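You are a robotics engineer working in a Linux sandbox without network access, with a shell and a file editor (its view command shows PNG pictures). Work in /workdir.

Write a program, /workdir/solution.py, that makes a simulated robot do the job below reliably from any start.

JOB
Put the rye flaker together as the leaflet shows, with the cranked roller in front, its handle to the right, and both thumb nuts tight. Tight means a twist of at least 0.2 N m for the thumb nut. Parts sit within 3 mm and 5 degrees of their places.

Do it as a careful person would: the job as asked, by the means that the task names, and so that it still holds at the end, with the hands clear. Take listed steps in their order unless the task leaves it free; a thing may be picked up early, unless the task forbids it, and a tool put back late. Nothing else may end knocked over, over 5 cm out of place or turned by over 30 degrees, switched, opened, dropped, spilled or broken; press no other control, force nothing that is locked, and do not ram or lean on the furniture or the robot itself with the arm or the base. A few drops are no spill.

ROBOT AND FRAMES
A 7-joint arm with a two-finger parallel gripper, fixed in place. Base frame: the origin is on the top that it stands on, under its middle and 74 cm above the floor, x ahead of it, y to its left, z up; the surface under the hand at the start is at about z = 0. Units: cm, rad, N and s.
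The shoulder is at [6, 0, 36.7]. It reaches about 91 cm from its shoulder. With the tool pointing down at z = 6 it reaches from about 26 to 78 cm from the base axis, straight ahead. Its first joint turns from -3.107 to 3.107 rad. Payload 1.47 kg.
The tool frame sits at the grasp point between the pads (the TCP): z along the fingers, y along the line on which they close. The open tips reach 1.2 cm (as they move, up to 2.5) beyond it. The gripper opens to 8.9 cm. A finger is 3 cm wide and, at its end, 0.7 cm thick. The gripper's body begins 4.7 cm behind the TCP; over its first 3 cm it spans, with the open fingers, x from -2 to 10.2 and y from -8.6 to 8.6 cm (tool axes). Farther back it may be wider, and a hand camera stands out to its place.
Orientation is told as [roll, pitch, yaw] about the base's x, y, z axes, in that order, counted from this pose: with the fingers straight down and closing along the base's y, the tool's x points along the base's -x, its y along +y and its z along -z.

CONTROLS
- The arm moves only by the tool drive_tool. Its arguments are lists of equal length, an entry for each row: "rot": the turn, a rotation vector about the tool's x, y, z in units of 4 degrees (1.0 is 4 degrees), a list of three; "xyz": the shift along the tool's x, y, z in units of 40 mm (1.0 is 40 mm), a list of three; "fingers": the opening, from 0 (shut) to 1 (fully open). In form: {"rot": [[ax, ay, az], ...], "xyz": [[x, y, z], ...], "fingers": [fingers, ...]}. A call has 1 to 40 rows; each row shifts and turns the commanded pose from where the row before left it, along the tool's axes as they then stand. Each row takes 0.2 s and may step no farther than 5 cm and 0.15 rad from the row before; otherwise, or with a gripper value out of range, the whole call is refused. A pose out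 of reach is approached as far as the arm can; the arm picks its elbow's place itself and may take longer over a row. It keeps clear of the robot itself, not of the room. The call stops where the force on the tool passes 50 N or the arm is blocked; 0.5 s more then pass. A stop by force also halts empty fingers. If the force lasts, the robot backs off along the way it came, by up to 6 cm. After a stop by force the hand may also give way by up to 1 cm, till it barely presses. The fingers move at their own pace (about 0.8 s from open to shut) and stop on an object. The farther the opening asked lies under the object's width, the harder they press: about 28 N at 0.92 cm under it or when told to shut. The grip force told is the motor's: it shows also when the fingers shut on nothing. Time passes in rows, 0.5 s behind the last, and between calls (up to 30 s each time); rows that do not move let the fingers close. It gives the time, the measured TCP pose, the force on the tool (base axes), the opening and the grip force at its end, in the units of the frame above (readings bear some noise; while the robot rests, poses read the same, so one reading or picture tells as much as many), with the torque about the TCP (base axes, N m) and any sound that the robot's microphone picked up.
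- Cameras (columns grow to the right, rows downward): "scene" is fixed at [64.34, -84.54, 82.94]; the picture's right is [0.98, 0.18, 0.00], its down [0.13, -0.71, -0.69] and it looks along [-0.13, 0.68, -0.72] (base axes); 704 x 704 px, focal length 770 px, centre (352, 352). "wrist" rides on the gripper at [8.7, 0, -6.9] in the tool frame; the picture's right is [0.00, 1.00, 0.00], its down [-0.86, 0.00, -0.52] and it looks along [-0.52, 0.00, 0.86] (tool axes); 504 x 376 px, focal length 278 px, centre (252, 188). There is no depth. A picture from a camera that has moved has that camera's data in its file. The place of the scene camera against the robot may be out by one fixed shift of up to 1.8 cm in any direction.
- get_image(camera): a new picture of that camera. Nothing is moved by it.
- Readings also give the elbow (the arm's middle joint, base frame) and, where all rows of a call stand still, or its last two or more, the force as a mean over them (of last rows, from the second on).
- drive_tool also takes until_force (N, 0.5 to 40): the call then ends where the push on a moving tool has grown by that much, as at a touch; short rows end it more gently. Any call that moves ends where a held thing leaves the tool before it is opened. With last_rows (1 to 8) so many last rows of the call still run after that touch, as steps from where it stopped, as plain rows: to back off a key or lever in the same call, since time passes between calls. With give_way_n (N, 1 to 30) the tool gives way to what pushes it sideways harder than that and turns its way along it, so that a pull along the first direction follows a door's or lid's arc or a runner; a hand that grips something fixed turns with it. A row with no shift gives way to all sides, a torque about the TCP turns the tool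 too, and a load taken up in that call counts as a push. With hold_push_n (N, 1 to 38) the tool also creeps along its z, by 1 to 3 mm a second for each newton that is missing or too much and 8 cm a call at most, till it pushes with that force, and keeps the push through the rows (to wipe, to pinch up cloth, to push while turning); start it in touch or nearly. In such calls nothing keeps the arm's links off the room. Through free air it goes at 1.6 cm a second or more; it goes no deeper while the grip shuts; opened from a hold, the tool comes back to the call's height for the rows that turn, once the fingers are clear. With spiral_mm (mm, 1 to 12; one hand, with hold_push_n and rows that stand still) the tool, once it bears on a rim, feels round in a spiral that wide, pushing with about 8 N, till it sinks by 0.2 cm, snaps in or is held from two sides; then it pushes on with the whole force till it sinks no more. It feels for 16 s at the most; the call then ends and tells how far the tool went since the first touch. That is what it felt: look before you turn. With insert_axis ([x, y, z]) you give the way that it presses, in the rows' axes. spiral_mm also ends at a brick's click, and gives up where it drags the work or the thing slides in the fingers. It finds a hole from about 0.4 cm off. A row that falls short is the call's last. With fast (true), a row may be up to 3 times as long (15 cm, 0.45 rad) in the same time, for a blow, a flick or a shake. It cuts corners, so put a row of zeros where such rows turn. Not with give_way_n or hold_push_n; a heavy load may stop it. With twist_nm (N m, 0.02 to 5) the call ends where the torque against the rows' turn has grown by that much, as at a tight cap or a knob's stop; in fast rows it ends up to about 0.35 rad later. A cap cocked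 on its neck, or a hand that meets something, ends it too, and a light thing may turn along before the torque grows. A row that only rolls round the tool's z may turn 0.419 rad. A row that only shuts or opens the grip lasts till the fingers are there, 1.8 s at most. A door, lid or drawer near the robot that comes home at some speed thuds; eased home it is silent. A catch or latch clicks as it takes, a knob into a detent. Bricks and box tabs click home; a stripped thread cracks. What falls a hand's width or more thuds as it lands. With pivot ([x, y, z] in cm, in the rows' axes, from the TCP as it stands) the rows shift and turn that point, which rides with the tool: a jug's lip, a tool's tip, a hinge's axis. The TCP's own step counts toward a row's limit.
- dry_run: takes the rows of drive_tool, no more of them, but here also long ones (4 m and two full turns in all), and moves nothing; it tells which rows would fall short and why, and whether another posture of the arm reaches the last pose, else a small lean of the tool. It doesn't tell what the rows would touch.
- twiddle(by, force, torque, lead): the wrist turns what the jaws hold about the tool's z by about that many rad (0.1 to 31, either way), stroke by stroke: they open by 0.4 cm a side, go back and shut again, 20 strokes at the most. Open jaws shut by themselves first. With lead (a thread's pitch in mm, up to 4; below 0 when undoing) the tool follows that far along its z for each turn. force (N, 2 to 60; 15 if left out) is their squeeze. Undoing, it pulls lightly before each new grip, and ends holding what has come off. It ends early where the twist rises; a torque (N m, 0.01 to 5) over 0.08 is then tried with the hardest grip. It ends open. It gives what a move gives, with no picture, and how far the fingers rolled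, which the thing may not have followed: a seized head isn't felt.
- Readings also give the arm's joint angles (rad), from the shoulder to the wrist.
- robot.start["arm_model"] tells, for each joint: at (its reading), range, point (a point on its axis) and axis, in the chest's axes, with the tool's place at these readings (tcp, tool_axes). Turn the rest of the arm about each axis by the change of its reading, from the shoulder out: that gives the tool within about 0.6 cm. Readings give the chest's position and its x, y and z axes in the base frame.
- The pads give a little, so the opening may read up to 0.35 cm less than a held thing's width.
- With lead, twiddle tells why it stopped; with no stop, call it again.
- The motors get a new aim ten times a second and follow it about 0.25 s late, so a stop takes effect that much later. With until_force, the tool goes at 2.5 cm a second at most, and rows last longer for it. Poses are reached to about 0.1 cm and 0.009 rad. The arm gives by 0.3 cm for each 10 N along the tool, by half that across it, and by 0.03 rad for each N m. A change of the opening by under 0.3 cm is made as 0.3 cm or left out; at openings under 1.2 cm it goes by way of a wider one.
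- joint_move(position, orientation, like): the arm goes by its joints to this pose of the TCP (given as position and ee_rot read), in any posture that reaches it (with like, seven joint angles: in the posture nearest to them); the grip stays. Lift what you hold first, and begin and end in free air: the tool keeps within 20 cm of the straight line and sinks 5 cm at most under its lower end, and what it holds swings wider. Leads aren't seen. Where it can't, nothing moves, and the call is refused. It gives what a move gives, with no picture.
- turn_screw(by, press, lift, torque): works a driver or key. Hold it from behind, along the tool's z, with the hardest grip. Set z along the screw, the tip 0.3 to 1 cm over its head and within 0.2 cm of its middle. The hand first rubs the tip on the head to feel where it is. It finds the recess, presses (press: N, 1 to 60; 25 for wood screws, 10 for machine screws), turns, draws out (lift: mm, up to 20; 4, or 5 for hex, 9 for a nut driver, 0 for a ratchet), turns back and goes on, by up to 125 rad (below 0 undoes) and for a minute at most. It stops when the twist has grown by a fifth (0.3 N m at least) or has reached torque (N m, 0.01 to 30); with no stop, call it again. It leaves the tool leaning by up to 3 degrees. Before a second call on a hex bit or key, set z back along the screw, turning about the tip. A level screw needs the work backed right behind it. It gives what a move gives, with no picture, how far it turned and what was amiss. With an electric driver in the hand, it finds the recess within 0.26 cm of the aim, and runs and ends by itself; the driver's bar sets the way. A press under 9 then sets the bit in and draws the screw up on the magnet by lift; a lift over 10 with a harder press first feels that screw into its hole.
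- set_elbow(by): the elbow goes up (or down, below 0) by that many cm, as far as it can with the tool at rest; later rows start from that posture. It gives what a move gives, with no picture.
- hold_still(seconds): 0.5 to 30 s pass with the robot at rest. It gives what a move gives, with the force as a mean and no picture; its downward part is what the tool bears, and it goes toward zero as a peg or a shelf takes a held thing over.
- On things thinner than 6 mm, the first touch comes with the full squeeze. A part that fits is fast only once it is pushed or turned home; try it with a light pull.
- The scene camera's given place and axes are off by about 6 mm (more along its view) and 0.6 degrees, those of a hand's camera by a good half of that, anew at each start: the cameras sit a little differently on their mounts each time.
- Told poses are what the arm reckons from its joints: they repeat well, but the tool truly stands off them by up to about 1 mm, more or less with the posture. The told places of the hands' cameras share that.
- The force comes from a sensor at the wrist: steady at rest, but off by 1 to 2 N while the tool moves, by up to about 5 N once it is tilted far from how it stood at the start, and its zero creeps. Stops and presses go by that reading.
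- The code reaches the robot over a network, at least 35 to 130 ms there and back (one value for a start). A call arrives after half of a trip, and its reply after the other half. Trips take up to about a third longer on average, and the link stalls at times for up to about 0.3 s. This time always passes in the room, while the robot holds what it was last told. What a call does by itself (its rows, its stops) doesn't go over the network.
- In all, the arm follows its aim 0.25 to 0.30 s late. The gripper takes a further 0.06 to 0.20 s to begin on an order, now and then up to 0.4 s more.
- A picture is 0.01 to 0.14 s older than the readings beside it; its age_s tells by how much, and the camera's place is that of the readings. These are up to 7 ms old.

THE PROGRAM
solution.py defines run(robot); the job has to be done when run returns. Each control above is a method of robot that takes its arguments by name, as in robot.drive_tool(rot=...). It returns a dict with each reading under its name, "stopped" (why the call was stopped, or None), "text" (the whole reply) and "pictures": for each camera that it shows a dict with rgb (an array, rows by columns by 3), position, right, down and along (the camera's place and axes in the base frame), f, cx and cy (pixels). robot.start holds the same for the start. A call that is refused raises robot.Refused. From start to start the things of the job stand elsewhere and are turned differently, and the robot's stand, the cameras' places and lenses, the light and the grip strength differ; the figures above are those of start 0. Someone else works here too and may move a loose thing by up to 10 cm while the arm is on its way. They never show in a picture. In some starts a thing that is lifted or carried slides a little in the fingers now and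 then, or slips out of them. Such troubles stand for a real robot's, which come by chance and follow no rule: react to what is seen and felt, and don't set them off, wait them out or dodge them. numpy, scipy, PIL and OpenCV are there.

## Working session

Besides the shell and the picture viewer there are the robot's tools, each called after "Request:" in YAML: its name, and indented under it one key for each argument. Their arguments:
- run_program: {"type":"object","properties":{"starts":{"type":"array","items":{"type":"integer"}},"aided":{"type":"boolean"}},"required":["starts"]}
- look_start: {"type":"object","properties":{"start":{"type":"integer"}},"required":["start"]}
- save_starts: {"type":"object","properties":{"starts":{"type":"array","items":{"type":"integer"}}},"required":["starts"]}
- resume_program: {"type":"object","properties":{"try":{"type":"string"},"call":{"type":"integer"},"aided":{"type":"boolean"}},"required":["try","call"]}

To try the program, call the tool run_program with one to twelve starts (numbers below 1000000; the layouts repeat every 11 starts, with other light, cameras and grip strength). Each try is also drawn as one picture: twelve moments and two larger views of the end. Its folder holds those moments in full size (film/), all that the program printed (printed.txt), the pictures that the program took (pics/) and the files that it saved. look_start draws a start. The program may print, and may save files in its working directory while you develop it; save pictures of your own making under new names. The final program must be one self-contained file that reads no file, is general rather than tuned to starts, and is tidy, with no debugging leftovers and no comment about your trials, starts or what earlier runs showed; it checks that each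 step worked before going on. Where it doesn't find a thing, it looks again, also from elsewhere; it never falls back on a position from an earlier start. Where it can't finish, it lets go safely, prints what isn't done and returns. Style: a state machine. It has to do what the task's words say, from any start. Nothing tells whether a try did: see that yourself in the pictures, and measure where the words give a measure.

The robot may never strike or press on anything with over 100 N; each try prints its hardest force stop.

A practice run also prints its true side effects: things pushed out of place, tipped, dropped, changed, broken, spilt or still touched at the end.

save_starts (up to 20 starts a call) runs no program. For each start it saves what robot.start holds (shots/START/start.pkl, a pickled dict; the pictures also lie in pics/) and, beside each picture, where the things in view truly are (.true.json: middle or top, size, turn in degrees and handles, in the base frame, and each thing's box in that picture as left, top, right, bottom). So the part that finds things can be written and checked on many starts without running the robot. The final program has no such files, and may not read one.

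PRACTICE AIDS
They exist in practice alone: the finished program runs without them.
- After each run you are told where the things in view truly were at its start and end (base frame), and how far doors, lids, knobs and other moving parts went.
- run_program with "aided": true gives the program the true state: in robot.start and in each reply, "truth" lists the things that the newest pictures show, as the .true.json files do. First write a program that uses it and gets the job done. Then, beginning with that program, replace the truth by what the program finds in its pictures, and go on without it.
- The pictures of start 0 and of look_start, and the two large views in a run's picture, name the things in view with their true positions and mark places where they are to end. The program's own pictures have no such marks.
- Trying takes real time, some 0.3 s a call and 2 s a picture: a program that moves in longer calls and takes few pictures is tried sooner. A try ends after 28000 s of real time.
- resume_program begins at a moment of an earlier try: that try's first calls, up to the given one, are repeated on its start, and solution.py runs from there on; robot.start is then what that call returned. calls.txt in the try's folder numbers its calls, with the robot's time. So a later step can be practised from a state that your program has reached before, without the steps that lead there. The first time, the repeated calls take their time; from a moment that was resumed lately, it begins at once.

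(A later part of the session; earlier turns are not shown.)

Request:
run_program:
  starts: [49,50,51,52,53,54]
  aided: false

```text
start 49: the program ran to its end; ended at 1019 s after 530 calls; force stops 0; side effects: none; picture: runs/037_start49/film.png
truly, at the start (base frame, cm): flaker frame middle [34.9, -40.6, 6.9], turned 97.0 degrees; enamel catcher middle [65.9, -51.8, 1.7], turned 65.0 degrees; bronze bearing middle [66.7, -22.0, 1.5], turned -123.0 degrees; black keeper middle [59.9, -27.8, 1.3], turned 90.0 degrees; green panel middle [52.7, -35.9, 3.3], turned -179.0 degrees; bronze bearing middle [72.9, -31.6, 1.5], turned -6.0 degrees; black keeper middle [42.4, -9.3, 1.3], turned 65.0 degrees; green panel middle [52.9, -41.4, 3.3], turned -179.0 degrees; cranked roller middle [10.5, -37.2, 5.4], turned 179.0 degrees; plain roller middle [13.4, -44.9, 7.8], turned 179.0 degrees; top plate middle [9.7, -23.8, 1.1], turned -105.0 degrees; copper hopper middle [0.0, -46.0, 3.6], turned -81.0 degrees; thumb nut middle [29.6, -26.9, 0.8], turned -2.0 degrees; thumb nut middle [34.5, -28.7, 0.8], turned 173.0 degrees; roller rest middle [13.4, -41.0, 4.0], turned 179.0 degrees; leaflet middle [34.4, -60.2, 13.3], turned -178.0 degrees
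truly, at the end (base frame, cm): flaker frame middle [34.9, -40.6, 6.9], turned 97.0 degrees; enamel catcher middle [33.7, -40.7, 3.1], turned 97.0 degrees; black keeper middle [32.1, -36.4, 10.3], turned 96.0 degrees; green panel middle [37.6, -40.3, 8.8], turned 96.0 degrees; bronze bearing middle [32.2, -36.5, 7.5], turned -83.0 degrees; cranked roller middle [34.4, -37.6, 6.1], turned 97.0 degrees; plain roller middle [30.6, -41.1, 8.5], turned 96.0 degrees; top plate middle [32.6, -40.9, 12.7], turned -84.0 degrees; copper hopper middle [32.7, -40.9, 16.0], turned -83.0 degrees; thumb nut middle [27.0, -36.9, 13.2], turned 86.0 degrees; thumb nut middle [38.2, -44.7, 13.2], turned -99.0 degrees; leaflet middle [34.4, -60.2, 13.3], turned -178.0 degrees; panel holder middle [52.8, -38.6, 1.1], turned -179.0 degrees; roller rest middle [13.4, -40.9, 4.0], turned 179.0 degrees
the flaker is together

start 50: the program ran to its end; ended at 1024 s after 501 calls; force stops 0; side effects: none; picture: runs/037_start50/film.png
truly, at the start (base frame, cm): flaker frame middle [38.0, -32.8, 6.9], turned -175.0 degrees; enamel catcher middle [70.1, -37.6, 1.7], turned 58.0 degrees; bronze bearing middle [33.1, -16.2, 1.5], turned -1.0 degrees; black keeper middle [32.0, -7.0, 1.3], turned 139.0 degrees; green panel middle [52.5, -32.6, 3.3], turned 180.0 degrees; bronze bearing middle [72.4, -25.7, 1.5], turned -123.0 degrees; black keeper middle [33.2, -47.5, 1.3], turned 114.0 degrees; green panel middle [52.5, -38.1, 3.3], turned 180.0 degrees; cranked roller middle [10.2, -35.6, 5.4], turned -170.0 degrees; plain roller middle [14.5, -42.7, 7.8], turned -170.0 degrees; top plate middle [14.1, -19.4, 1.1], turned 33.0 degrees; copper hopper middle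 [-3.8, -35.6, 3.6], turned -178.0 degrees; thumb nut middle [28.1, -19.0, 0.8], turned 79.0 degrees; thumb nut middle [24.8, -31.6, 0.8], turned -77.0 degrees; roller rest middle [13.8, -38.9, 4.0], turned -170.0 degrees
truly, at the end (base frame, cm): flaker frame middle [38.0, -32.8, 6.9], turned -175.0 degrees; enamel catcher middle [38.1, -34.0, 3.1], turned -175.0 degrees; bronze bearing middle [42.5, -34.7, 7.5], turned -175.0 degrees; green panel middle [37.7, -30.1, 8.8], turned -174.0 degrees; black keeper middle [42.5, -34.7, 10.3], turned -174.0 degrees; cranked roller middle [34.9, -33.3, 6.1], turned -175.0 degrees; plain roller middle [38.3, -37.1, 8.5], turned 5.0 degrees; top plate middle [38.2, -35.1, 12.7], turned -175.0 degrees; copper hopper middle [38.2, -35.1, 16.0], turned 6.0 degrees; thumb nut middle [42.2, -29.6, 13.2], turned 78.0 degrees; panel holder middle [52.4, -35.2, 1.1], turned -179.0 degrees; leaflet middle [38.7, -61.1, 13.3], turned -180.0 degrees; roller rest middle [13.8, -38.7, 4.0], turned -169.0 degrees
the flaker is together

start 51: the program ran to its end; ended at 1108 s after 563 calls; force stops 0; side effects: none; picture: runs/037_start51/film.png
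truly, at the start (base frame, cm): flaker frame middle [54.7, -29.4, 6.9], turned 178.0 degrees; enamel catcher middle [76.0, -28.8, 1.7], turned 100.0 degrees; bronze bearing middle [38.6, -35.6, 1.5], turned -168.0 degrees; black keeper middle [46.8, -44.7, 1.3], turned -65.0 degrees; green panel middle [70.9, -36.3, 3.3], turned 176.0 degrees; bronze bearing middle [67.4, -16.7, 1.5], turned -99.0 degrees; black keeper middle [76.4, -10.5, 1.3], turned -117.0 degrees; green panel middle [70.6, -41.7, 3.3], turned 176.0 degrees; cranked roller middle [23.6, -37.5, 5.4], turned -180.0 degrees; plain roller middle [26.7, -45.1, 7.8], turned -180.0 degrees; top plate middle [25.6, -25.7, 1.1], turned -74.0 degrees; copper hopper middle [5.7, -41.8, 3.6], turned -66.0 degrees; thumb nut middle [45.8, -15.9, 0.8], turned 180.0 degrees; thumb nut middle [44.4, -30.3, 0.8], turned -50.0 degrees; roller rest middle [26.6, -41.3, 4.0], turned -180.0 degrees; leaflet middle [50.3, -59.5, 13.3], turned 179.0 degrees
truly, at the end (base frame, cm): flaker frame middle [54.7, -29.4, 6.9], turned 178.0 degrees; enamel catcher middle [54.6, -30.6, 3.1], turned 178.0 degrees; black keeper middle [59.0, -31.9, 10.3], turned -2.0 degrees; green panel middle [54.7, -26.7, 8.8], turned 178.0 degrees; bronze bearing middle [59.0, -31.8, 7.5], turned -2.0 degrees; cranked roller middle [51.6, -29.5, 6.1], turned 179.0 degrees; plain roller middle [54.6, -33.7, 8.5], turned -2.0 degrees; top plate middle [54.6, -31.7, 12.7], turned -1.0 degrees; copper hopper middle [54.5, -31.7, 16.0], turned -1.0 degrees; thumb nut middle [59.2, -26.7, 13.2], turned -14.0 degrees; thumb nut middle [49.9, -36.6, 13.2], turned 123.0 degrees; panel holder middle [70.8, -38.8, 1.1], turned 177.0 degrees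; leaflet middle [50.3, -59.5, 13.3], turned 179.0 degrees; roller rest middle [26.6, -41.3, 4.0], turned -180.0 degrees
trouble: the catcher is no longer before the fingers
trouble: the catcher is not where it was
trouble: the bearing is not where it was
the flaker is together

start 52: the program ran to its end; ended at 1266 s after 654 calls; force stops 0; side effects: none; picture: runs/037_start52/film.png
truly, at the start (base frame, cm): flaker frame middle [42.3, -33.3, 6.9], turned -165.0 degrees; enamel catcher middle [75.0, -45.5, 1.7], turned 161.0 degrees; bronze bearing middle [50.7, -12.0, 1.5], turned -128.0 degrees; black keeper middle [67.0, -30.2, 1.3], turned 125.0 degrees; green panel middle [60.4, -37.7, 3.3], turned -169.0 degrees; bronze bearing middle [61.6, -22.8, 1.5], turned -59.0 degrees; black keeper middle [56.0, -1.6, 1.3], turned 78.0 degrees; green panel middle [61.4, -43.1, 3.3], turned -169.0 degrees; cranked roller middle [15.2, -36.7, 5.4], turned -164.0 degrees; plain roller middle [20.2, -43.3, 7.8], turned -164.0 degrees; top plate middle [16.4, -17.3, 1.1], turned -108.0 degrees; copper hopper middle [-2.3, -36.4, 3.6], turned -50.0 degrees; thumb nut middle [24.5, -28.5, 0.8], turned 173.0 degrees; thumb nut middle [30.0, -37.9, 0.8], turned -158.0 degrees
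truly, at the end (base frame, cm): flaker frame middle [42.3, -33.3, 6.9], turned -165.0 degrees; enamel catcher middle [42.6, -34.5, 3.1], turned -165.0 degrees; bronze bearing middle [47.1, -34.4, 7.5], turned 15.0 degrees; black keeper middle [47.1, -34.4, 10.3], turned -165.0 degrees; cranked roller middle [39.3, -34.4, 6.1], turned -165.0 degrees; plain roller middle [43.4, -37.5, 8.5], turned -165.0 degrees; top plate middle [42.8, -35.6, 12.7], turned 15.0 degrees; copper hopper middle [42.8, -35.5, 16.0], turned 15.0 degrees; thumb nut middle [45.9, -29.4, 13.2], turned 59.0 degrees; leaflet middle [37.6, -59.3, 13.3], turned 178.0 degrees; panel holder middle [61.0, -40.4, 1.1], turned -168.0 degrees; roller rest middle [19.1, -39.5, 4.0], turned -164.0 degrees
trouble: the nut is no longer before the fingers
trouble: the nut has left the fingers
trouble: the arm would not swing there
the flaker is together

start 53: the program ran to its end; ended at 937 s after 474 calls; force stops 0; side effects: none; picture: runs/037_start53/film.png
truly, at the start (base frame, cm): flaker frame middle [37.6, -21.7, 6.9], turned -51.0 degrees; enamel catcher middle [38.2, 18.5, 1.7], turned -133.0 degrees; bronze bearing middle [29.1, -7.9, 1.5], turned 27.0 degrees; black keeper middle [22.3, 10.6, 1.3], turned 50.0 degrees; green panel middle [48.0, 4.9, 3.3], turned -22.0 degrees; bronze bearing middle [51.6, 22.8, 1.5], turned 13.0 degrees; black keeper middle [41.9, -4.5, 1.3], turned -155.0 degrees; green panel middle [50.1, 10.0, 3.3], turned -22.0 degrees; cranked roller middle [73.1, -21.3, 5.4], turned -57.0 degrees; plain roller middle [77.9, -14.6, 7.8], turned -57.0 degrees; top plate middle [56.5, -43.1, 1.1], turned 132.0 degrees; copper hopper middle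 [73.1, -47.3, 3.6], turned -15.0 degrees; thumb nut middle [61.7, -33.6, 0.8], turned 161.0 degrees; thumb nut middle [50.0, -26.7, 0.8], turned -28.0 degrees
truly, at the end (base frame, cm): flaker frame middle [37.5, -21.7, 6.9], turned -51.0 degrees; enamel catcher middle [38.5, -20.9, 3.1], turned -51.0 degrees; bronze bearing middle [42.1, -23.7, 7.5], turned -50.0 degrees; black keeper middle [42.1, -23.7, 10.3], turned -51.0 degrees; cranked roller middle [39.6, -23.9, 6.1], turned -50.0 degrees; plain roller middle [40.9, -19.0, 8.5], turned 129.0 degrees; top plate middle [39.4, -20.3, 12.7], turned -51.0 degrees; copper hopper middle [39.4, -20.3, 16.0], turned 129.0 degrees; thumb nut middle [46.1, -20.5, 13.2], turned 92.0 degrees; thumb nut middle [32.5, -20.0, 13.2], turned -104.0 degrees; panel holder middle [49.0, 7.5, 1.1], turned -22.0 degrees; roller rest middle [74.6, -16.7, 4.0], turned -57.0 degrees
the flaker is together

start 54: the program ran to its end; ended at 1062 s after 545 calls; force stops 0; side effects: none; picture: runs/037_start54/film.png
truly, at the start (base frame, cm): flaker frame middle [44.6, 5.8, 6.9], turned -118.0 degrees; enamel catcher middle [77.0, 31.1, 1.7], turned 106.0 degrees; bronze bearing middle [65.3, 32.1, 1.5], turned 138.0 degrees; black keeper middle [53.6, 28.5, 1.3], turned -59.0 degrees; green panel middle [55.0, 18.9, 3.3], turned -133.0 degrees; bronze bearing middle [45.6, 30.4, 1.5], turned 84.0 degrees; black keeper middle [37.9, 41.9, 1.3], turned -6.0 degrees; green panel middle [59.1, 15.1, 3.3], turned -133.0 degrees; cranked roller middle [20.0, -6.4, 5.4], turned -158.0 degrees; plain roller middle [25.6, -12.4, 7.8], turned -158.0 degrees; top plate middle [32.2, 24.2, 1.1], turned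 171.0 degrees; copper hopper middle [12.6, -28.3, 3.6], turned 121.0 degrees; thumb nut middle [26.9, 10.3, 0.8], turned -169.0 degrees; thumb nut middle [34.1, -2.8, 0.8], turned -95.0 degrees; panel holder middle [57.1, 17.0, 1.1], turned -133.0 degrees
truly, at the end (base frame, cm): flaker frame middle [44.6, 5.8, 6.9], turned -118.0 degrees; enamel catcher middle [45.6, 5.2, 3.1], turned -118.0 degrees; green panel middle [42.2, 7.2, 8.8], turned 62.0 degrees; bronze bearing middle [48.7, 8.6, 7.5], turned -119.0 degrees; black keeper middle [48.7, 8.7, 10.3], turned 62.0 degrees; cranked roller middle [43.3, 3.2, 6.1], turned -119.0 degrees; plain roller middle [48.4, 3.9, 8.5], turned 61.0 degrees; top plate middle [46.5, 4.8, 12.7], turned -118.0 degrees; copper hopper middle [46.5, 4.8, 16.0], turned -119.0 degrees; thumb nut middle [44.2, 11.2, 13.2], turned 115.0 degrees; leaflet middle [60.7, -11.2, 13.3], turned -135.0 degrees; panel holder middle [57.0, 17.0, 1.1], turned -133.0 degrees; roller rest middle [24.2, -8.8, 4.0], turned -158.0 degrees
the flaker is together
```

```bash
cd /workdir; for s in 51 52; do echo "== $s"; grep -nE "^!!|>>>|REFUSED" runs/037_start$s/log.txt; done
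```

```text
== 51
202:>>> trouble: the catcher is no longer before the fingers
216:>>> trouble: the catcher is not where it was
423:>>> trouble: the bearing is not where it was
1253:>>> the flaker is together
== 52
446:>>> trouble: the nut is no longer before the fingers
1012:>>> trouble: the nut has left the fingers
1080:491 joint_move REFUSED it found no way there; nothing moved
1082:493 joint_move REFUSED it found no way there; nothing moved
1084:495 joint_move REFUSED it found no way there; nothing moved
1086:497 joint_move REFUSED it found no way there; nothing moved
1087:>>> trouble: the arm would not swing there
1386:>>> the flaker is together
```

View /workdir/runs/037_start52/film.png

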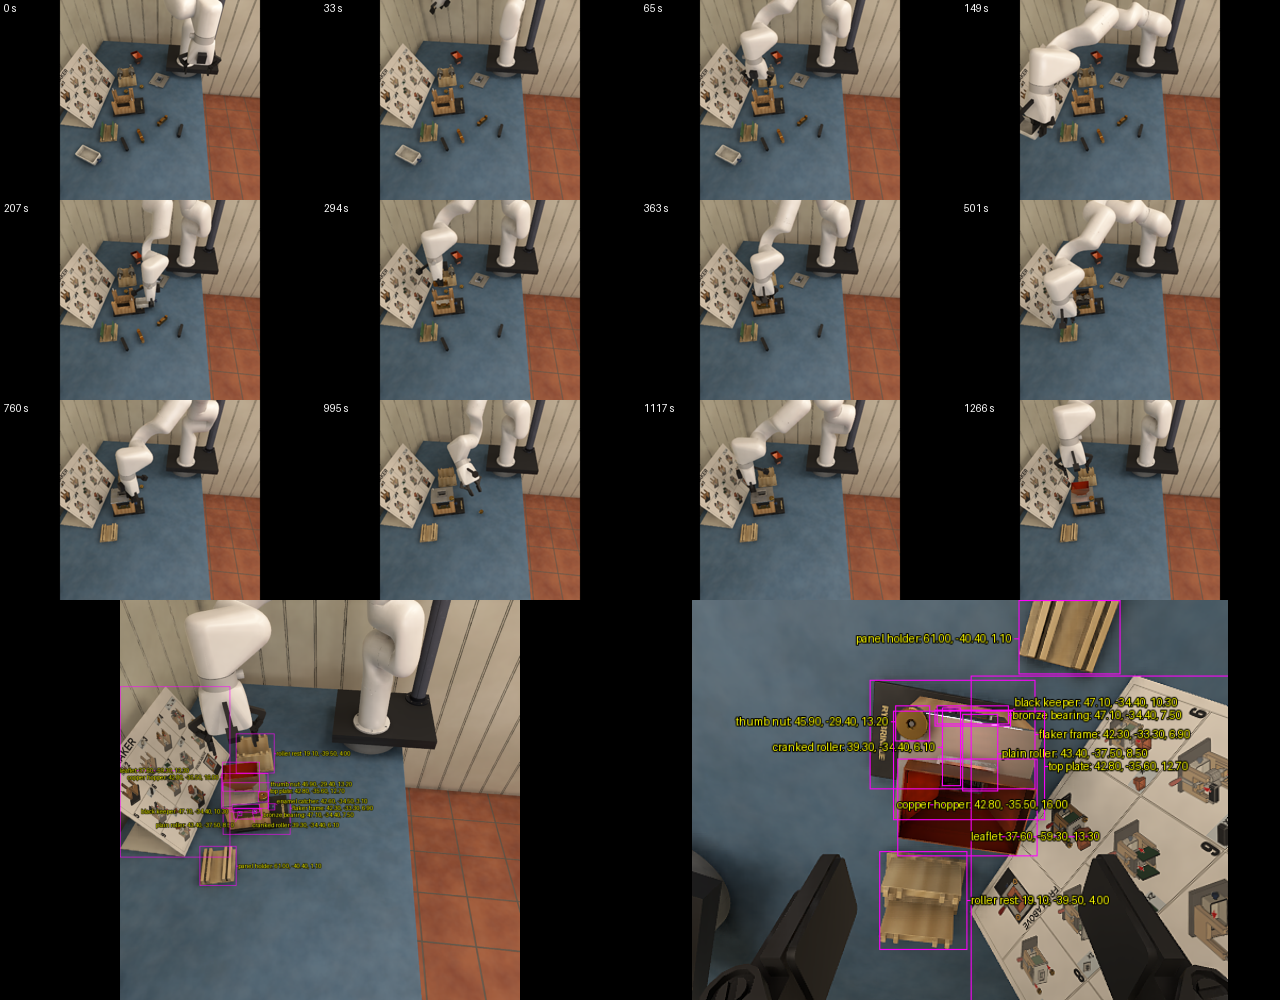

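```bash
cd /workdir && sed -n 1000,1125p runs/037_start52/log.txt | grep -v "    fit" | cut -c1-200
```

```text
440 drive 1  t 826.6 [ 24.6  -28.54   8.34] F [-0.1 -0.8  0.8] w 4.59 0.1 q   
441 drive 3 {'until_force': 5.0} t 827.8 [ 24.64 -28.5    6.84] F [-1.  -0.3  0.3] w 4.59 0.1 q   
442 picture 95
443 drive 9 {'until_force': 5.0} t 830.4 [ 24.47 -28.52   2.83] F [-0.7 -0.2  0.4] w 4.59 0.0 q   
444 drive 1  t 831.6 [ 24.45 -28.4    2.83] F [-0.8 -0.1  0.5] w 2.55 28.2 q   
445 drive 2  t 832.7 [ 24.45 -28.41   2.83] F [-0.8 -0.1  0.6] w 2.55 28.3 q   
446 picture 96
447 drive 3  t 834.0 [ 24.54 -28.54   5.01] F [-1.1 -0.3 -0.4] w 2.55 27.5 q   
== carry nut nut
448 drive 5  t 835.9 [ 24.53 -28.57  14.45] F [-0.9 -0.5  0.5] w 1.4 0.0 q  stopped in row 5: the held thing left the tool; the commanded pose is now the measured one 
>>> trouble: the nut has left the fingers
== recover nut nut
449 drive 1  t 837.1 [ 24.53 -28.56  14.43] F [-0.7  0.   0.2] w 3.47 0.0 q   
450 drive 15 {'until_force': 10.0} t 840.8 [ 24.54 -28.54  21.51] F [-0.6  0.2  0.3] w 3.47 0.0 q   
== plan nut nut
    grip tilt 0 w 2.6 cost 0.00 park False at [ 24.5  -28.51  -0.02]
== find nut nut
451 drive 1  t 842.2 [ 24.54 -28.54  21.5 ] F [-0.9  0.   0.3] w 8.88 0.1 q   
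452 joint 0  t 845.2 [ 26.82 -32.15  26.33] F [-0.8 -0.1  0.2] w 8.88 0.1 q [-1.  -0.3  0.   2.5  0.   0.8 -0. ]  
453 picture 97
454 drive 1  t 846.2 [ 26.82 -32.14  26.32] F [-0.7 -0.1  0. ] w 8.88 0.0 q   
455 joint 0  t 848.9 [ 20.87 -30.77  26.34] F [-0.9  0.3  0.6] w 8.88 0.0 q [-1.1 -0.4  0.   2.6 -0.1  0.9  1.6]  
456 picture 98
457 drive 1  t 849.8 [ 20.88 -30.76  26.32] F [-0.8 -0.1  0.3] w 8.88 0.1 q   
458 joint 0  t 854.3 [ 28.03 -26.14  26.28] F [-0.8 -0.3  0.4] w 8.88 0.0 q [-0.8 -0.4 -0.1  2.6  0.1  0.9 -1.6]  
459 picture 99
    among nut 0.88 [ 27.26 -31.26   1.59] up -1.00
460 drive 1  t 856.3 [ 28.02 -26.14  26.28] F [-0.9 -0.2  0.3] w 8.88 0.0 q   
461 joint 0  t 860.2 [ 26.55 -33.41  21.43] F [-1.   0.   0.4] w 8.88 0.1 q [-1.  -0.1  0.1  2.5 -0.1  0.7  1. ]  
462 picture 100
463 drive 1  t 861.1 [ 26.61 -33.39  21.38] F [-1.  -0.3  0.2] w 8.88 0.1 q   
464 joint 0  t 864.2 [ 29.47 -31.4   21.36] F [-0.9  0.   0.6] w 8.88 0.0 q [-0.8 -0.1 -0.1  2.5  0.1  0.7 -1. ]  
465 picture 101
    among nut 0.87 [ 27.25 -31.29   1.59] up -1.00
   cpu 6.7
    leaflet [ 37.72 -49.76] 177 | frame [ 42.79 -35.57] -165 | rest [ 19.09 -39.59] 16 | cranked roller [ 42.25 -33.58] -165 | plain roller [ 43.3  -37.54] -165 | holder [ 60.97 -40.4 ] 12 | panel [ 4
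== plan nut nut
   cpu 3.1
    grip tilt 0 w 2.6 cost 0.00 park True at [ 27.25 -31.29   1.59]
== reach nut nut
466 drive 1  t 873.8 [ 29.47 -31.4   21.36] F [-0.6 -0.1  0.3] w 4.59 0.1 q   
467 joint 0  t 875.6 [ 27.27 -31.3   11.56] F [-0.7 -0.6  0.3] w 4.59 0.0 q [-1.   0.2 -0.   2.6  0.   0.4 -1.7]  
468 drive 2  t 876.6 [ 27.23 -31.29   9.59] F [-0.8 -0.1  0.5] w 4.59 0.0 q   
469 picture 102
    measure nut True [-0.01  0.04 -0.  ] 0.0 
== take nut nut
470 drive 1  t 878.1 [ 27.27 -31.19   8.06] F [-0.6 -0.6  0.6] w 4.59 0.1 q   
471 drive 4 {'until_force': 5.0} t 879.6 [ 27.31 -31.23   6.63] F [-0.9 -0.3  0.2] w 4.59 0.0 q   
472 picture 103
473 drive 8 {'until_force': 5.0} t 882.0 [ 27.26 -31.22   2.65] F [-0.9 -0.2  0.9] w 4.59 0.0 q   
474 drive 1  t 883.7 [ 27.25 -31.2    2.64] F [-0.9  0.1  0.8] w 2.55 27.7 q   
475 drive 2  t 884.7 [ 27.25 -31.2    2.64] F [-0.6  0.   0.6] w 2.55 27.6 q   
476 picture 104
477 drive 3  t 886.2 [ 27.3  -31.29   4.8 ] F [-1.  -0.3 -0.3] w 2.55 27.8 q   
== park nut nut
478 drive 4  t 888.8 [ 27.24 -31.22  12.87] F [-1.  -0.3 -0.2] w 2.55 28.3 q   
479 joint 0  t 891.6 [ 38.   -14.98  13.66] F [-1.1 -0.2 -0.2] w 2.55 27.9 q [-0.6  0.   0.1  2.7  0.   0.5 -0.1]  
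480 drive 4  t 893.0 [ 37.99 -15.     7.63] F [-0.8 -0.2 -0.1] w 2.55 27.8 q   
481 drive 3  t 894.3 [ 37.99 -15.     7.6 ] F [-0.9 -0.3 -0.1] w 2.55 27.8 q   
482 picture 105
    hold  
483 drive 4  t 896.1 [ 38.08 -14.98   4.83] F [-1.  -0.4 -0.2] w 2.55 27.7 q   
484 drive 7 {'until_force': 4.0} t 898.3 [ 38.11 -15.02   2.59] F [-1.2  0.   0.6] w 2.55 27.8 q  stopped in row 7: the force on the tool changed by as much as was asked; the commanded pos 
485 drive 1  t 899.3 [ 38.1  -14.96   2.6 ] F [-0.9 -0.1  0.1] w 3.47 0.1 q   
486 drive 1  t 900.1 [ 38.1  -14.95   2.6 ] F [-1.1  0.   0.1] w 3.47 0.1 q   
487 drive 7  t 902.2 [ 38.05 -14.93   9.61] F [-1.  -0.5  0. ] w 3.47 0.0 q   
== plan nut nut
    grip tilt 59 w 2.6 cost 3.14 park True at [ 38.  -15.    1.6]
== reach nut nut
488 drive 1  t 904.2 [ 38.06 -14.94   9.59] F [-1.1 -0.1  0. ] w 4.59 0.1 q   
489 drive 1  t 905.2 [ 37.99 -15.    11.6 ] F [-1.1 -0.1 -0.2] w 4.59 0.1 q   
490 joint 0  t 907.0 [42.99 -5.76 13.43] F [-0.7 -0.3  0.3] w 4.59 0.1 q [ 0.1  0.1  0.   2.9  0.8 -0.3  0. ]  
491 joint_move REFUSED it found no way there; nothing moved
492 joint 0  t 908.4 [39.32 -6.7  17.09] F [-0.4  0.3  0.2] w 4.59 0.1 q [ 0.3  0.2  0.1  2.9  1.2 -0.7  0.1]  
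493 joint_move REFUSED it found no way there; nothing moved
494 joint 0  t 909.5 [36.57 -7.96 20.15] F [-0.4  0.1  0.4] w 4.59 0.0 q [ 0.5  0.2  0.1  3.   1.4 -0.9  0.1]  
495 joint_move REFUSED it found no way there; nothing moved
496 joint 0  t 910.6 [35.11 -8.55 22.01] F [-0.2  0.   0.2] w 4.59 0.1 q [ 0.5  0.2  0.1  3.   1.5 -1.   0.1]  
497 joint_move REFUSED it found no way there; nothing moved
>>> trouble: the arm would not swing there
== recover nut nut
498 drive 1  t 911.5 [35.08 -8.58 22.01] F [-0.4  0.   0.4] w 4.59 0.1 q   
== plan nut nut
   cpu 4.1
    grip tilt 0 w 2.6 cost 0.00 park True at [ 38.  -15.    1.6]
== reach nut nut
499 drive 1  t 916.5 [35.08 -8.58 22.01] F [-0.3 -0.4  0.2] w 4.59 0.1 q   
500 joint 0  t 918.8 [43.25 -5.87 13.16] F [-0.8 -0.2  0.5] w 4.59 0.1 q [ 0.1  0.1  0.   2.8  0.7 -0.3 -1. ]  
501 joint 0  t 920.9 [ 37.96 -15.05  11.57] F [-1.1 -0.4  0.3] w 4.59 0.0 q [-0.5  0.1  0.   2.7 -0.   0.4 -2.1]  
502 drive 2  t 921.9 [ 37.97 -15.01   9.64] F [-1.   0.   0.3] w 4.59 0.0 q   
503 picture 106
    measure nut True [-0.01  0.05 -0.  ] 0.4 
== take nut nut
504 drive 1  t 923.4 [ 38.12 -14.92   8.11] F [-1.2 -0.4  0.3] w 4.59 0.2 q   
505 drive 3 {'until_force': 5.0} t 924.6 [ 38.1  -14.92   6.59] F [-1.4 -0.4  0.2] w 4.59 0.0 q   
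506 picture 107
507 drive 8 {'until_force': 5.0} t 927.0 [ 38.   -14.92   2.6 ] F [-1.3 -0.4  0.1] w 4.59 0.0 q   
508 drive 1  t 928.2 [ 38.   -14.93   2.6 ] F [-1.4 -0.5  0.3] w 2.6 28.4 q   
509 drive 2  t 929.3 [ 38.   -14.93   2.6 ] F [-1.3 -0.5  0.2] w 2.6 27.2 q   
510 picture 108
511 drive 3  t 930.8 [ 38.04 -14.95   4.79] F [-0.7 -0.7 -0.5] w 2.6 28.4 q   
== park nut nut
512 drive 4  t 934.1 [ 37.94 -14.96  12.85] F [-1.2 -0.4 -0.4] w 2.6 27.8 q   
513 joint 0  t 935.3 [ 44.01 -12.95  11.59] F [-1.  -0.2 -0.1] w 2.6 27.9 q [-0.4  0.2  0.1  2.5 -0.   0.4 -2.1]  
514 drive 3  t 936.5 [ 43.96 -12.98   7.58] F [-1.  -0.7 -0.4] w 2.6 27.7 q   
515 drive 3  t 937.8 [ 43.96 -12.98   7.54] F [-1.  -0.5 -0.2] w 2.6 28.3 q   
516 picture 109
    hold  
517 drive 4  t 939.6 [ 43.99 -12.99   4.82] F [-1.1 -0.3 -0.4] w 2.6 27.4 q   
518 drive 8 {'until_force': 4.0} t 941.9 [ 44.06 -12.99   2.6 ] F [-1.1 -0.3  0.2] w 2.6 27.5 q  stopped in row 8: the force on the tool changed by as much as was asked; the commanded pos 
519 drive 1  t 943.1 [ 44.06 -12.99   2.6 ] F [-1.2 -0.3  0.3] w 3.47 0.0 q   
520 drive 1  t 944.0 [ 44.06 -12.99   2.6 ] F [-1.1 -0.3  0.4] w 3.47 0.1 q   
```

```bash
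cd /workdir && cat src/h_hand.py src/e_arm.py
```

```text
# ---------------------------------------------------------------- moving with and without a part

class Trouble(Exception):
    """A step has gone wrong."""


class Hand:
    """The arm's moves round the known things, and the part that it holds."""

    def __init__(self, robot):
        self.robot, self.arm = robot, Arm(robot)
        self.world = World(self.arm.joints)
        self.planner = Planner(self.world)
        self.mount = np.eye(4)  # how the camera sits, against how it is told to
        self.load = None  # the held thing and its grip
        self.looks = None  # its shape, with the edges that showed when it was gripped
        self.gripped = 0.0  # the opening at which the fingers stopped on it
        self.unloaded = np.zeros(3)  # the force that is read while it touches nothing
        self.lost = None  # where a thing went missing

    def lose(self, thing, where):
        self.world.forget(thing)
        self.lost = where * (1, 1, 0)

    def check_load(self):
        shut_on = self.gripped > 0.3 and self.arm.width < self.gripped - min(0.6, 0.6 * self.gripped)
        if self.load and (self.arm.let_go or shut_on):
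            thing, self.load = self.load[0], None
            self.lose(thing, self.arm.tool[:3, 3])
            raise Trouble(f"the {thing.kind} has left the fingers")

    def line(self, T, **options):
        there = max(gap(self.arm.aim, T)) < 1e-3 or self.arm.line(T, **options)
        self.check_load()
        if not there:
            raise Trouble("a straight move fell short")

    def feel(self, T, force, speed):
        touched = self.arm.feel(T, force, speed)
        self.check_load()
        return touched

    def climb(self):
        """Go high over the table, away from the walls and from the arm itself."""
        arm, world = self.arm, self.world
        cells = world.cells(radius=55.0)
        cramped = np.maximum(18 - world.inside_rim(cells), 0) + np.maximum(38 - arm.joints.radius(cells.T), 0)
        roomy = cells[np.argmin(np.linalg.norm(cells - arm.aim[:3, 3], axis=1) + 5 * cramped)]
        for x, y in (arm.aim[:2, 3], roomy[:2]):
            arm.line(pose((x, y, 36.0), arm.aim[:3, :3]))
        arm.unwind()

    def travel(self, goal, detour=True):
        """Go to a pose over all that stands between."""
        arm, joints = self.arm, self.arm.joints
        route = self.planner.route(arm.aim, arm.q, goal, arm.width, self.load)
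        if route is None and detour:
            bearing = (joints.bearing(goal[:3, 3]) + joints.bearing(arm.aim[:3, 3])) / 2
            self.travel(tool_pose(joints.shoulder + placed(spin(2, bearing), (44, 0, 0)), bearing + PI), False)
            return self.travel(goal, False)
        if route is None:
            self.planner.barred.append(goal)
            raise Trouble("no free way")
        up, q_start, down, q_end = route
        for T in up:
            self.line(T)
        pieces = int(np.abs((q_end - q_start) * (1, 1, 1, 1, 0.7, 1, 0.2)).max() / 1.2) + 1
        for k, q in enumerate(np.linspace(q_start, q_end, pieces + 1)[1:], 1):
            there = arm.swing(down[-1] if k == pieces else joints.forward(q)[0], q)
            self.check_load()
            if not there:
                self.planner.barred.append(goal)
                raise Trouble("the arm would not swing there")
        for T in down[-2::-1]:
            self.line(T, settle=int(T is down[0]))

    def look(self):
        arm = self.arm
        view = View(self.robot.get_image(camera="wrist")["pictures"]["wrist"], self.mount)
        arm.aim = view.told @ inverse(HAND_CAMERA)
        view.blockers = [(finger_shape(arm.width), arm.aim), (STAND, np.eye(4))]
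        if self.load:
            self.load[0].T = arm.aim @ self.load[1].hold
        return view

    def look_at(self, target, distance, **options):
        """A list with a picture of the target, or an empty one if the camera can't get there."""
        self.arm.grip(FULL_OPEN)
        for T in itertools.islice(self.planner.viewpoints(target, distance, **options), 3):
            try:
                self.travel(T, detour=False)
            except Trouble:
                continue
            return [self.look()]
        return []

    def close_on(self, thing, grip):
        """Shut the fingers on the thing between them."""
        arm, planned = self.arm, grip.tool(thing.T)
        arm.grip(grip.width - 1.2)
        arm.rest(2)
        empty = arm.width < 0.1 and grip.width > 0.3
        if empty or not -0.5 < arm.width - grip.width < 0.3:
            raise Trouble(f"the fingers missed the {thing.kind}")
        view = self.look()
        off = inverse(planned) @ arm.aim
        grip.hold = pose(-off[:3, 3] * (1, 0, 1)) @ spin(1, -turn_vector(off[:3, :3])[1]) @ grip.hold
        T, others = arm.aim @ grip.hold, self.world.shapes([thing])
        shown, whole = (len(visible_edges(thing.shape, T, view, hiding)[0]) for hiding in (others, ()))
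        self.looks = thing.shape
        if shown > 0.6 * whole:
            if fit(thing.shape, T, [view], others, 0.3, IN_HAND, arm.aim)[1] < 0.3:
                raise Trouble(f"the {thing.kind} is not in the fingers as it should be")
            self.looks = traced(thing.shape, T, view, others)
        self.load, self.gripped, thing.carrier = (thing, grip), arm.width, None

    def let_go(self, T, carrier):
        """Leave the held part at this pose and rise."""
        self.check_load()
        (thing, grip), self.load = self.load, None
        thing.T, thing.carrier, thing.propped = T, carrier, False
        self.arm.grip(grip.loose)
        self.arm.rest(1)
        self.line(shifted(self.arm.aim, APPROACH * UP), speed=10.0, settle=1)

    def follow_slide(self, view):
        """Correct the grip if the part has slid between the fingers. True if it has."""
        (thing, grip), tool = self.load, self.arm.aim
        held = tool @ grip.hold
        sagged, sag = best_of(fit(self.looks, shifted(held, -far * UP), [view], (), 0.2, SAGGED)
                              for far in (0.1, 0.4, 0.7, 1.0))
        fits = [(held, agreement(self.looks, held, [view]) + 0.16), (sagged, sag + 0.08)]
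        if self.looks is not thing.shape and len(self.looks.points) > 200:
            fits += [fit(self.looks, T, [view], (), far, SLIPPED, tool) for T in (held, sagged) for far in (0.3, 1.0)]
        thing.T, score = best_of(fits)
        if score < 0.4:
            raise Trouble(f"the {thing.kind} is not in the fingers as it should be")
        grip.hold = inverse(tool) @ thing.T
        return thing.T is not held

    def bring(self, T, **options):
        """Move the held part straight to a pose."""
        self.line(self.load[1].tool(T), **options)

    def left_to(self, T, way):
        """How far the held part still has to go along this way."""
        return (self.load[1].tool(T)[:3, 3] - self.arm.tool[:3, 3]) @ way

    def lead(self, T, within, way=-UP, beyond=0.6):
        """Lead the held part along a way till it rests at T, or `within` that much of it.

        Where it catches, the hand gives way to the sideways push; where it meets a flat, it tries beside.
        """
        arm, first, before = self.arm, self.arm.aim[:3, 3], np.inf
        beside = (circle(np.zeros(3), way, radius, 6)[0][k] for radius in (0.2, 0.35, 0.5) for k in (0, 3, 1, 4, 2, 5))
        for _ in range(18):
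            self.feel(shifted(arm.aim, (self.left_to(T, way) + beyond) * way), 4.0, 2.0)
            left, touch = self.left_to(T, way), arm.aim
            if left < 0.15 or before - 0.05 < left < within:
                return
            arm.drive([shifted(touch, 0.15 * way)] * 3)
            push, before = arm.force - self.unloaded, left
            against = -push @ way
            aside = push + against * way
            if np.linalg.norm(aside) > 0.5 + 0.1 * against:
                step = aside * min(0.03 + 0.04 / np.linalg.norm(aside), 0.14 / np.linalg.norm(aside))
                arm.drive([shifted(touch, step)])
            elif against > 2.5 and left > within:
                step = first + next(beside) - touch[:3, 3]
                arm.drive([shifted(touch, -0.2 * way), shifted(touch, step - (step @ way + 0.2) * way)])
        raise Trouble(f"the {self.load[0].kind} stops {self.left_to(T, way):.1f} cm short of its place")


# ---------------------------------------------------------------- the arm

class Joints:
    """Forward and inverse kinematics from the arm's model."""

    def __init__(self, start):
        model, chest = start["arm_model"], np.array(start["chest position"])
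        self.zero = np.array(model["at"])
        self.points = np.array(model["point"]) + chest
        self.axes = np.array(model["axis"]) / np.linalg.norm(model["axis"], axis=1, keepdims=True)
        self.tool = pose(model["tcp"] + chest, Rotation.from_matrix(np.array(model["tool_axes"]).T).as_matrix())
        self.shoulder = self.points[0]
        self.low, self.high = np.array(model["range"]).T + [[0.08], [-0.08]]
        self.low[1] = -0.6  # the elbow stays clear of the pole behind the arm
        self.low[3] = 0.75  # and is never quite stretched

    def forward(self, q):
        """The tool's pose, and a point and the direction of each joint's axis."""
        R, t, points, axes = np.eye(3), np.zeros(3), np.empty((7, 3)), np.empty((7, 3))
        for i in range(7):
            points[i], axes[i] = R @ self.points[i] + t, R @ self.axes[i]
            R = R @ turned(self.axes[i] * (q[i] - self.zero[i]))
            t = points[i] - R @ self.points[i]
        return pose(t, R) @ self.tool, points, axes

    def bearing(self, at):
        return np.arctan2(at[1] - self.shoulder[1], at[0] - self.shoulder[0])

    def radius(self, at):
        return np.hypot(at[0] - self.shoulder[0], at[1] - self.shoulder[1])

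    @staticmethod
    def strain(q):
        """How far a posture is stretched, folded or twisted beyond what is easy."""
        if q is None:
            return np.inf
        excess = (1.1 - q[3], 3 * (q[3] - 2.6), abs(q[2]) - 0.3, q[5] - 1.2, abs(q[6]) - 2.6)
        return np.maximum(excess, 0).sum()

    def solve(self, T, near=None):
        """Joint angles for a pose, with the elbow up and the wrist unwound; None if out of reach."""
        wrist = T[:3, 3] - 24.7 * T[:3, 2]
        if np.linalg.norm(wrist - self.shoulder) > 72.0 or self.radius(wrist) < 14.2:
            return None
        if near is None:
            bearing = self.bearing(T[:3, 3])
            q = np.array([bearing, 0.4, 0, 2.0, 0, 0.7, wrap(bearing - yaw_of(T))])
        else:
            q = np.array(near, float)
        for step in range(60):
            now, points, axes = self.forward(q)
            miss = np.r_[T[:3, 3] - now[:3, 3], 25 * cv2.Rodrigues(T[:3, :3] @ now[:3, :3].T)[0].ravel()]
            if step >= 8 and np.linalg.norm(miss) < 0.01:
                break
            J = np.hstack([np.cross(axes, now[:3, 3] - points), 25 * axes]).T
            if near is None:
                q[6] = wrap(q[6])
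            beyond = q - np.clip(q, self.low + 0.08, self.high - 0.08)
            weight = (np.array([0, 0, 1, 0, 0.6, 0, 0]) + 60 * (beyond != 0)) * (step < 12)
            wish = np.where(beyond != 0, -beyond, -q)
            move = np.linalg.solve(J.T @ J + np.diag(weight + 0.3), J.T @ miss + weight * wish)
            q += move * min(1, 0.4 / (np.abs(move).max() + 1e-9))
        else:
            return None
        return q if np.all((q > self.low) & (q < self.high)) and abs(q[4]) < 2.0 else None

    def balls(self, q):
        """Centres of balls of 5.5 cm radius that cover the wrist and the forearm."""
        T, points, _ = self.forward(q)
        flange = placed(T, [(0, 0, -18.0), (0, 0, -22.0), (0, 0, -26.0)])
        return np.vstack([flange, np.linspace(points[5], points[3], 8)])


def between(A, B, share):
    turn = turn_vector(A[:3, :3].T @ B[:3, :3])
    return pose(A[:3, 3] + share * (B[:3, 3] - A[:3, 3]), A[:3, :3] @ turned(share * turn))


class Arm:
    """Drives the robot and keeps track of the pose that it was last told."""

    def __init__(self, robot):
        self.robot = robot
        self.joints = Joints(robot.start)
        self.reading = robot.start
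        self.aim = self.tool
        self.opening = FULL_OPEN

    @property
    def tool(self):
        turn = Rotation.from_euler("xyz", self.reading["ee_rot"]).as_matrix()
        return pose(self.reading["position"], turn) @ FINGERS_DOWN

    @property
    def q(self):
        return np.array(self.reading["joint angles"])

    @property
    def width(self):
        return self.reading["width"]

    @property
    def force(self):
        return np.array(self.reading["ft_force"])

    @property
    def let_go(self):
        """Whether the last call ended because a held thing left the fingers."""
        return "left" in (self.reading["stopped"] or "")

    def rows(self, poses):
        rot, xyz, last = [], [], self.aim
        for T in poses:
            step = inverse(last) @ T
            rot.append((np.degrees(turn_vector(step[:3, :3])) / 4).tolist())
            xyz.append((step[:3, 3] / 4).tolist())
            last = T
        return {"rot": rot, "xyz": xyz, "fingers": [self.opening / FULL_OPEN] * len(rot)}

    def drive(self, poses, **options):
        """Run through these poses, a row each. False if the call was stopped."""
        for first in range(0, len(poses), 40):
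            part, start = poses[first:first + 40], self.aim
            self.reading = self.robot.drive_tool(**self.rows(part), **options)
            self.aim = part[-1]
            if self.reading["stopped"]:
                self.aim = self.stopped_at(start, part[-1]) if "row's line" in self.reading["stopped"] else self.tool
                return False
        return True

    def stopped_at(self, start, end):
        way = end[:3, 3] - start[:3, 3]
        return between(start, end, way @ (self.tool[:3, 3] - start[:3, 3]) / max(way @ way, 1e-9))

    def line(self, T, speed=16.0, settle=0):
        """Go straight to a pose, starting and ending softly. False if it was not reached."""
        far, angle = gap(self.aim, T)
        count = int(np.ceil(PI / 2 * max(far / (0.2 * speed), angle / min(0.14, 0.01 * speed), 0.1)))
        shares = (1 - np.cos(np.arange(1, count + 1) * PI / count)) / 2
        if not self.drive([between(self.aim, T, s) for s in shares] + [T] * settle):
            return False
        if gap(self.tool, T)[0] > 0.7:
            self.aim = self.tool
            return False
        return True

    def feel(self, T, force, speed=2.5):
        """Go straight toward a pose till the push has grown by this force. True on a touch."""
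        count = int(np.ceil(max(gap(self.aim, T)[0] / (0.2 * speed), 1)))
        return not self.drive([between(self.aim, T, (k + 1) / count) for k in range(count)], until_force=force)

    def swing(self, T, q, halvings=3):
        """Go by the joints, in shorter pieces if the robot refuses. False if it does not get there."""
        angles = Rotation.from_matrix((T @ FINGERS_DOWN)[:3, :3]).as_euler("xyz")
        try:
            self.reading = self.robot.joint_move(position=T[:3, 3].tolist(), orientation=angles.tolist(),
                                                 like=q.tolist())
        except self.robot.Refused:
            half = (self.q + q) / 2
            pieces = ((self.joints.forward(half)[0], half), (T, q))
            return halvings > 0 and all(self.swing(*piece, halvings - 1) for piece in pieces)
        there = not self.reading["stopped"] and gap(self.tool, T)[0] < 0.7
        self.aim = T if there else self.tool
        return there

    def unwind(self):
        """Turn the wrist to the middle of its range and bring the elbow up; the TCP stays in its place."""
        q = self.q * (1, 1, 1, 1, 1, 1, 0)
        self.swing(self.joints.forward(q)[0], q)
        with contextlib.suppress(self.robot.Refused):
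            self.reading = self.robot.set_elbow(by=20.0)
        self.aim = self.tool

    def grip(self, opening):
        self.opening = float(np.clip(opening, 0, FULL_OPEN))
        self.drive([self.aim])

    def rest(self, rows=3):
        """Stand still; gives the mean force."""
        self.drive([self.aim] * rows)
        return self.force

    def roll(self, angle, **options):
        """Turn the tool about its z. False if the call was stopped."""
        count = int(abs(angle) / 0.14) + 1
        return self.drive([self.aim @ spin(2, angle * (k + 1) / count) for k in range(count)], **options)

    def run_down(self):
        """Turn a nut some turns down its thread, stroke by stroke."""
        self.reading = self.robot.twiddle(by=22.0, force=20.0, torque=MOST_TWIST, lead=NUT_PITCH)
        self.aim, self.opening = self.tool, self.width

    def stroke(self, at, opening):
        """Grip a nut anew with the TCP at this place and turn it on. True if it bears a tight twist."""
        self.roll(-1.5 - self.q[6])
        self.line(tool_pose(at, yaw_of(self.aim @ FINGERS_DOWN)))
        self.grip(0.0)
        self.rest(2)
        self.roll(3.0, twist_nm=TIGHT)
        tight = "torque" in (self.reading["stopped"] or "")
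        if tight:
            self.roll(0.4, twist_nm=MOST_TWIST)
        self.grip(opening)
        self.rest(1)
        return tight
```

```bash
cd /workdir && sed -n 1125,1300p runs/037_start52/log.txt | grep -E "^==|grip tilt|among|measure|in_seat|twidd" | cut -c1-160; echo; sed -n 185,260p runs/037_start51/log.txt | grep -E "^==|grip tilt|among|measure|in_seat|>>>|picture" | cut -c1-160; echo; sed -n 400,470p runs/037_start51/log.txt | grep -E "^==|grip tilt|among|measure|in_seat|>>>|picture" | cut -c1-160; sed -n 430,470p runs/037_start52/log.txt | grep -E "^==|grip tilt|among|measure|in_seat|>>>|picture|fit" | cut -c1-160
```

```text
== plan nut nut
    grip tilt 45 w 2.6 cost 2.36 park True at [ 44.  -13.    1.6]
== reach nut nut
    measure nut True [ 0.06 -0.12 -0.  ] 0.1 
== take nut nut
== park nut nut
== plan nut nut
    grip tilt 45 w 2.6 cost 2.36 park True at [ 44.59 -12.46   1.26]
== reach nut nut
    measure nut True [ 0.41 -0.19 -0.  ] 0.8 
== take nut nut
== park nut nut
== plan nut nut
    grip tilt 0 w 2.6 cost 0.00 park False at [ 44. -13.   0.]
== reach nut nut
    measure nut True [ 0.02  0.05 -0.  ] 0.1 
== take nut nut
== carry nut nut
== align nut nut
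== screw nut nut
595 twidd 0 {'by': 22.0, 'force': 20.0, 'torque': 0.32, 'lead': 0.8} t 1117.2 [ 39.76 -41.61  15.37] F [-1.2  0.   0. ] w 3.84 0.0 q   {'fingers rolled': 18.675
596 twidd 0 {'by': 22.0, 'force': 20.0, 'torque': 0.32, 'lead': 0.8} t 1178.2 [ 39.76 -41.65  15.01] F [-0.9 -0.5  0.3] w 3.84 0.2 q   {'fingers rolled': 15.708
== check nut nut
    in_seat nut True 
== plan hopper nut
    grip tilt 0 w 5.5 cost 0.00 park False at [ -2.31 -36.58  -0.02]
== reach hopper hopper
    among hopper 0.67 [ -2.35 -36.44   0.01] up 1.00
    measure hopper True [-0.04  0.15  0.01] 0.5 
== take hopper hopper

== plan catcher None
    grip tilt 20 w 5.6 cost 1.05 park True at [ 75.08 -28.92  -0.01]
== reach catcher catcher
48 picture 13
    measure catcher True [-0.05 -0.02  0.01] 0.1 
== take catcher catcher
51 picture 14
>>> trouble: the catcher is no longer before the fingers
== recover catcher catcher
== plan catcher catcher
    grip tilt 20 w 5.6 cost 1.05 park True at [ 75.04 -28.93  -0.  ]
== reach catcher catcher
57 picture 15
    among catcher 0.57 [ 76.81 -21.31  -0.01] up 1.00
    measure catcher False [0. 0. 0.] 0.0 
>>> trouble: the catcher is not where it was
== recover catcher catcher
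== plan catcher catcher
    grip tilt 20 w 5.6 cost 1.05 park True at [ 75.04 -28.93  -0.  ]
== find catcher catcher
62 picture 16
65 picture 17
68 picture 18
    among catcher 0.84 [ 76.75 -21.37   0.  ] up 1.00
71 picture 19
74 picture 20
    among catcher 0.85 [ 76.75 -21.35  -0.01] up 1.00
== plan catcher catcher
    grip tilt 10 w 5.6 cost 0.72 park True at [ 76.75 -21.35  -0.01]
== reach catcher catcher
78 picture 21
    among catcher 0.62 [ 78.63 -21.    -0.  ] up 1.00
    measure catcher True [ 0.04  0.01 -0.01] 0.1 
== take catcher catcher
81 picture 22

== check bearing bearing
159 picture 36
    in_seat bearing True 
== plan bearing bearing
    grip tilt 30 w 1.6 cost 1.57 park True at [ 38.64 -35.65  -0.03]
== reach bearing bearing
164 picture 37
    among bearing 0.00 [0. 0. 0.] up 1.00
    measure bearing False [0. 0. 0.] 0.0 
>>> trouble: the bearing is not where it was
== recover bearing bearing
== plan bearing bearing
    grip tilt 30 w 1.6 cost 1.57 park True at [ 38.64 -35.65  -0.03]
== find bearing bearing
170 picture 38
173 picture 39
176 picture 40
    among bearing 0.88 [ 38.61 -35.66  -0.02] up 1.00
179 picture 41
182 picture 42
    among bearing 0.88 [ 38.61 -35.68  -0.01] up 1.00
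== plan bearing bearing
    grip tilt 30 w 1.6 cost 1.57 park True at [ 38.61 -35.68  -0.01]
== reach bearing bearing
186 picture 43
    measure bearing True [-0.05  0.05 -0.  ] 0.0 
== take bearing bearing
189 picture 44
193 picture 45
== park bearing bearing
    in_seat bearing True 
== plan cranked roller bearing
    grip tilt 10 w 2.6 cost 0.52 park True at [ 30.06 -38.05  -0.01]
== reach cranked roller nut
175 picture 39
    measure nut True [-0.14  0.05  0.01] 0.2 
== take cranked roller nut
178 picture 40
    fit nut score 0.00 d [0. 0. 0.] r [-0.    0.01  0.  ]
>>> trouble: the nut is no longer before the fingers
== recover cranked roller nut
== plan cranked roller nut
    grip tilt 0 w 4.0 cost 0.00 park False at [ 18.03 -36.03   7.73]
== reach cranked roller cranked roller
183 picture 41
    measure rest True [0.01 0.11 0.05] 0.1 
    fit cranked roller score 0.85 d [ 0.05  0.03 -0.2 ] r [ 0.24 -0.5   0.24]
    fit cranked roller score 0.76 d [-0.08  0.03 -0.01] r [0.   0.   0.14]
    measure cranked roller True [0.1  0.09 0.05] 0.0 
== take cranked roller cranked roller
186 picture 42
    fit cranked roller score 0.81 d [ 0.17  0.01 -0.16] r [-0.07 -0.96  0.17]
190 picture 43
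    fit cranked roller score 0.73 d [-0.26 -0.01  0.12] r [ 0.01 -1.32 -0.17]
```

```bash
cd /workdir && python3 w/show.py 037_start51 37,43,15 1.2 2>&1 | tail -3
```

```text
(no output)
```

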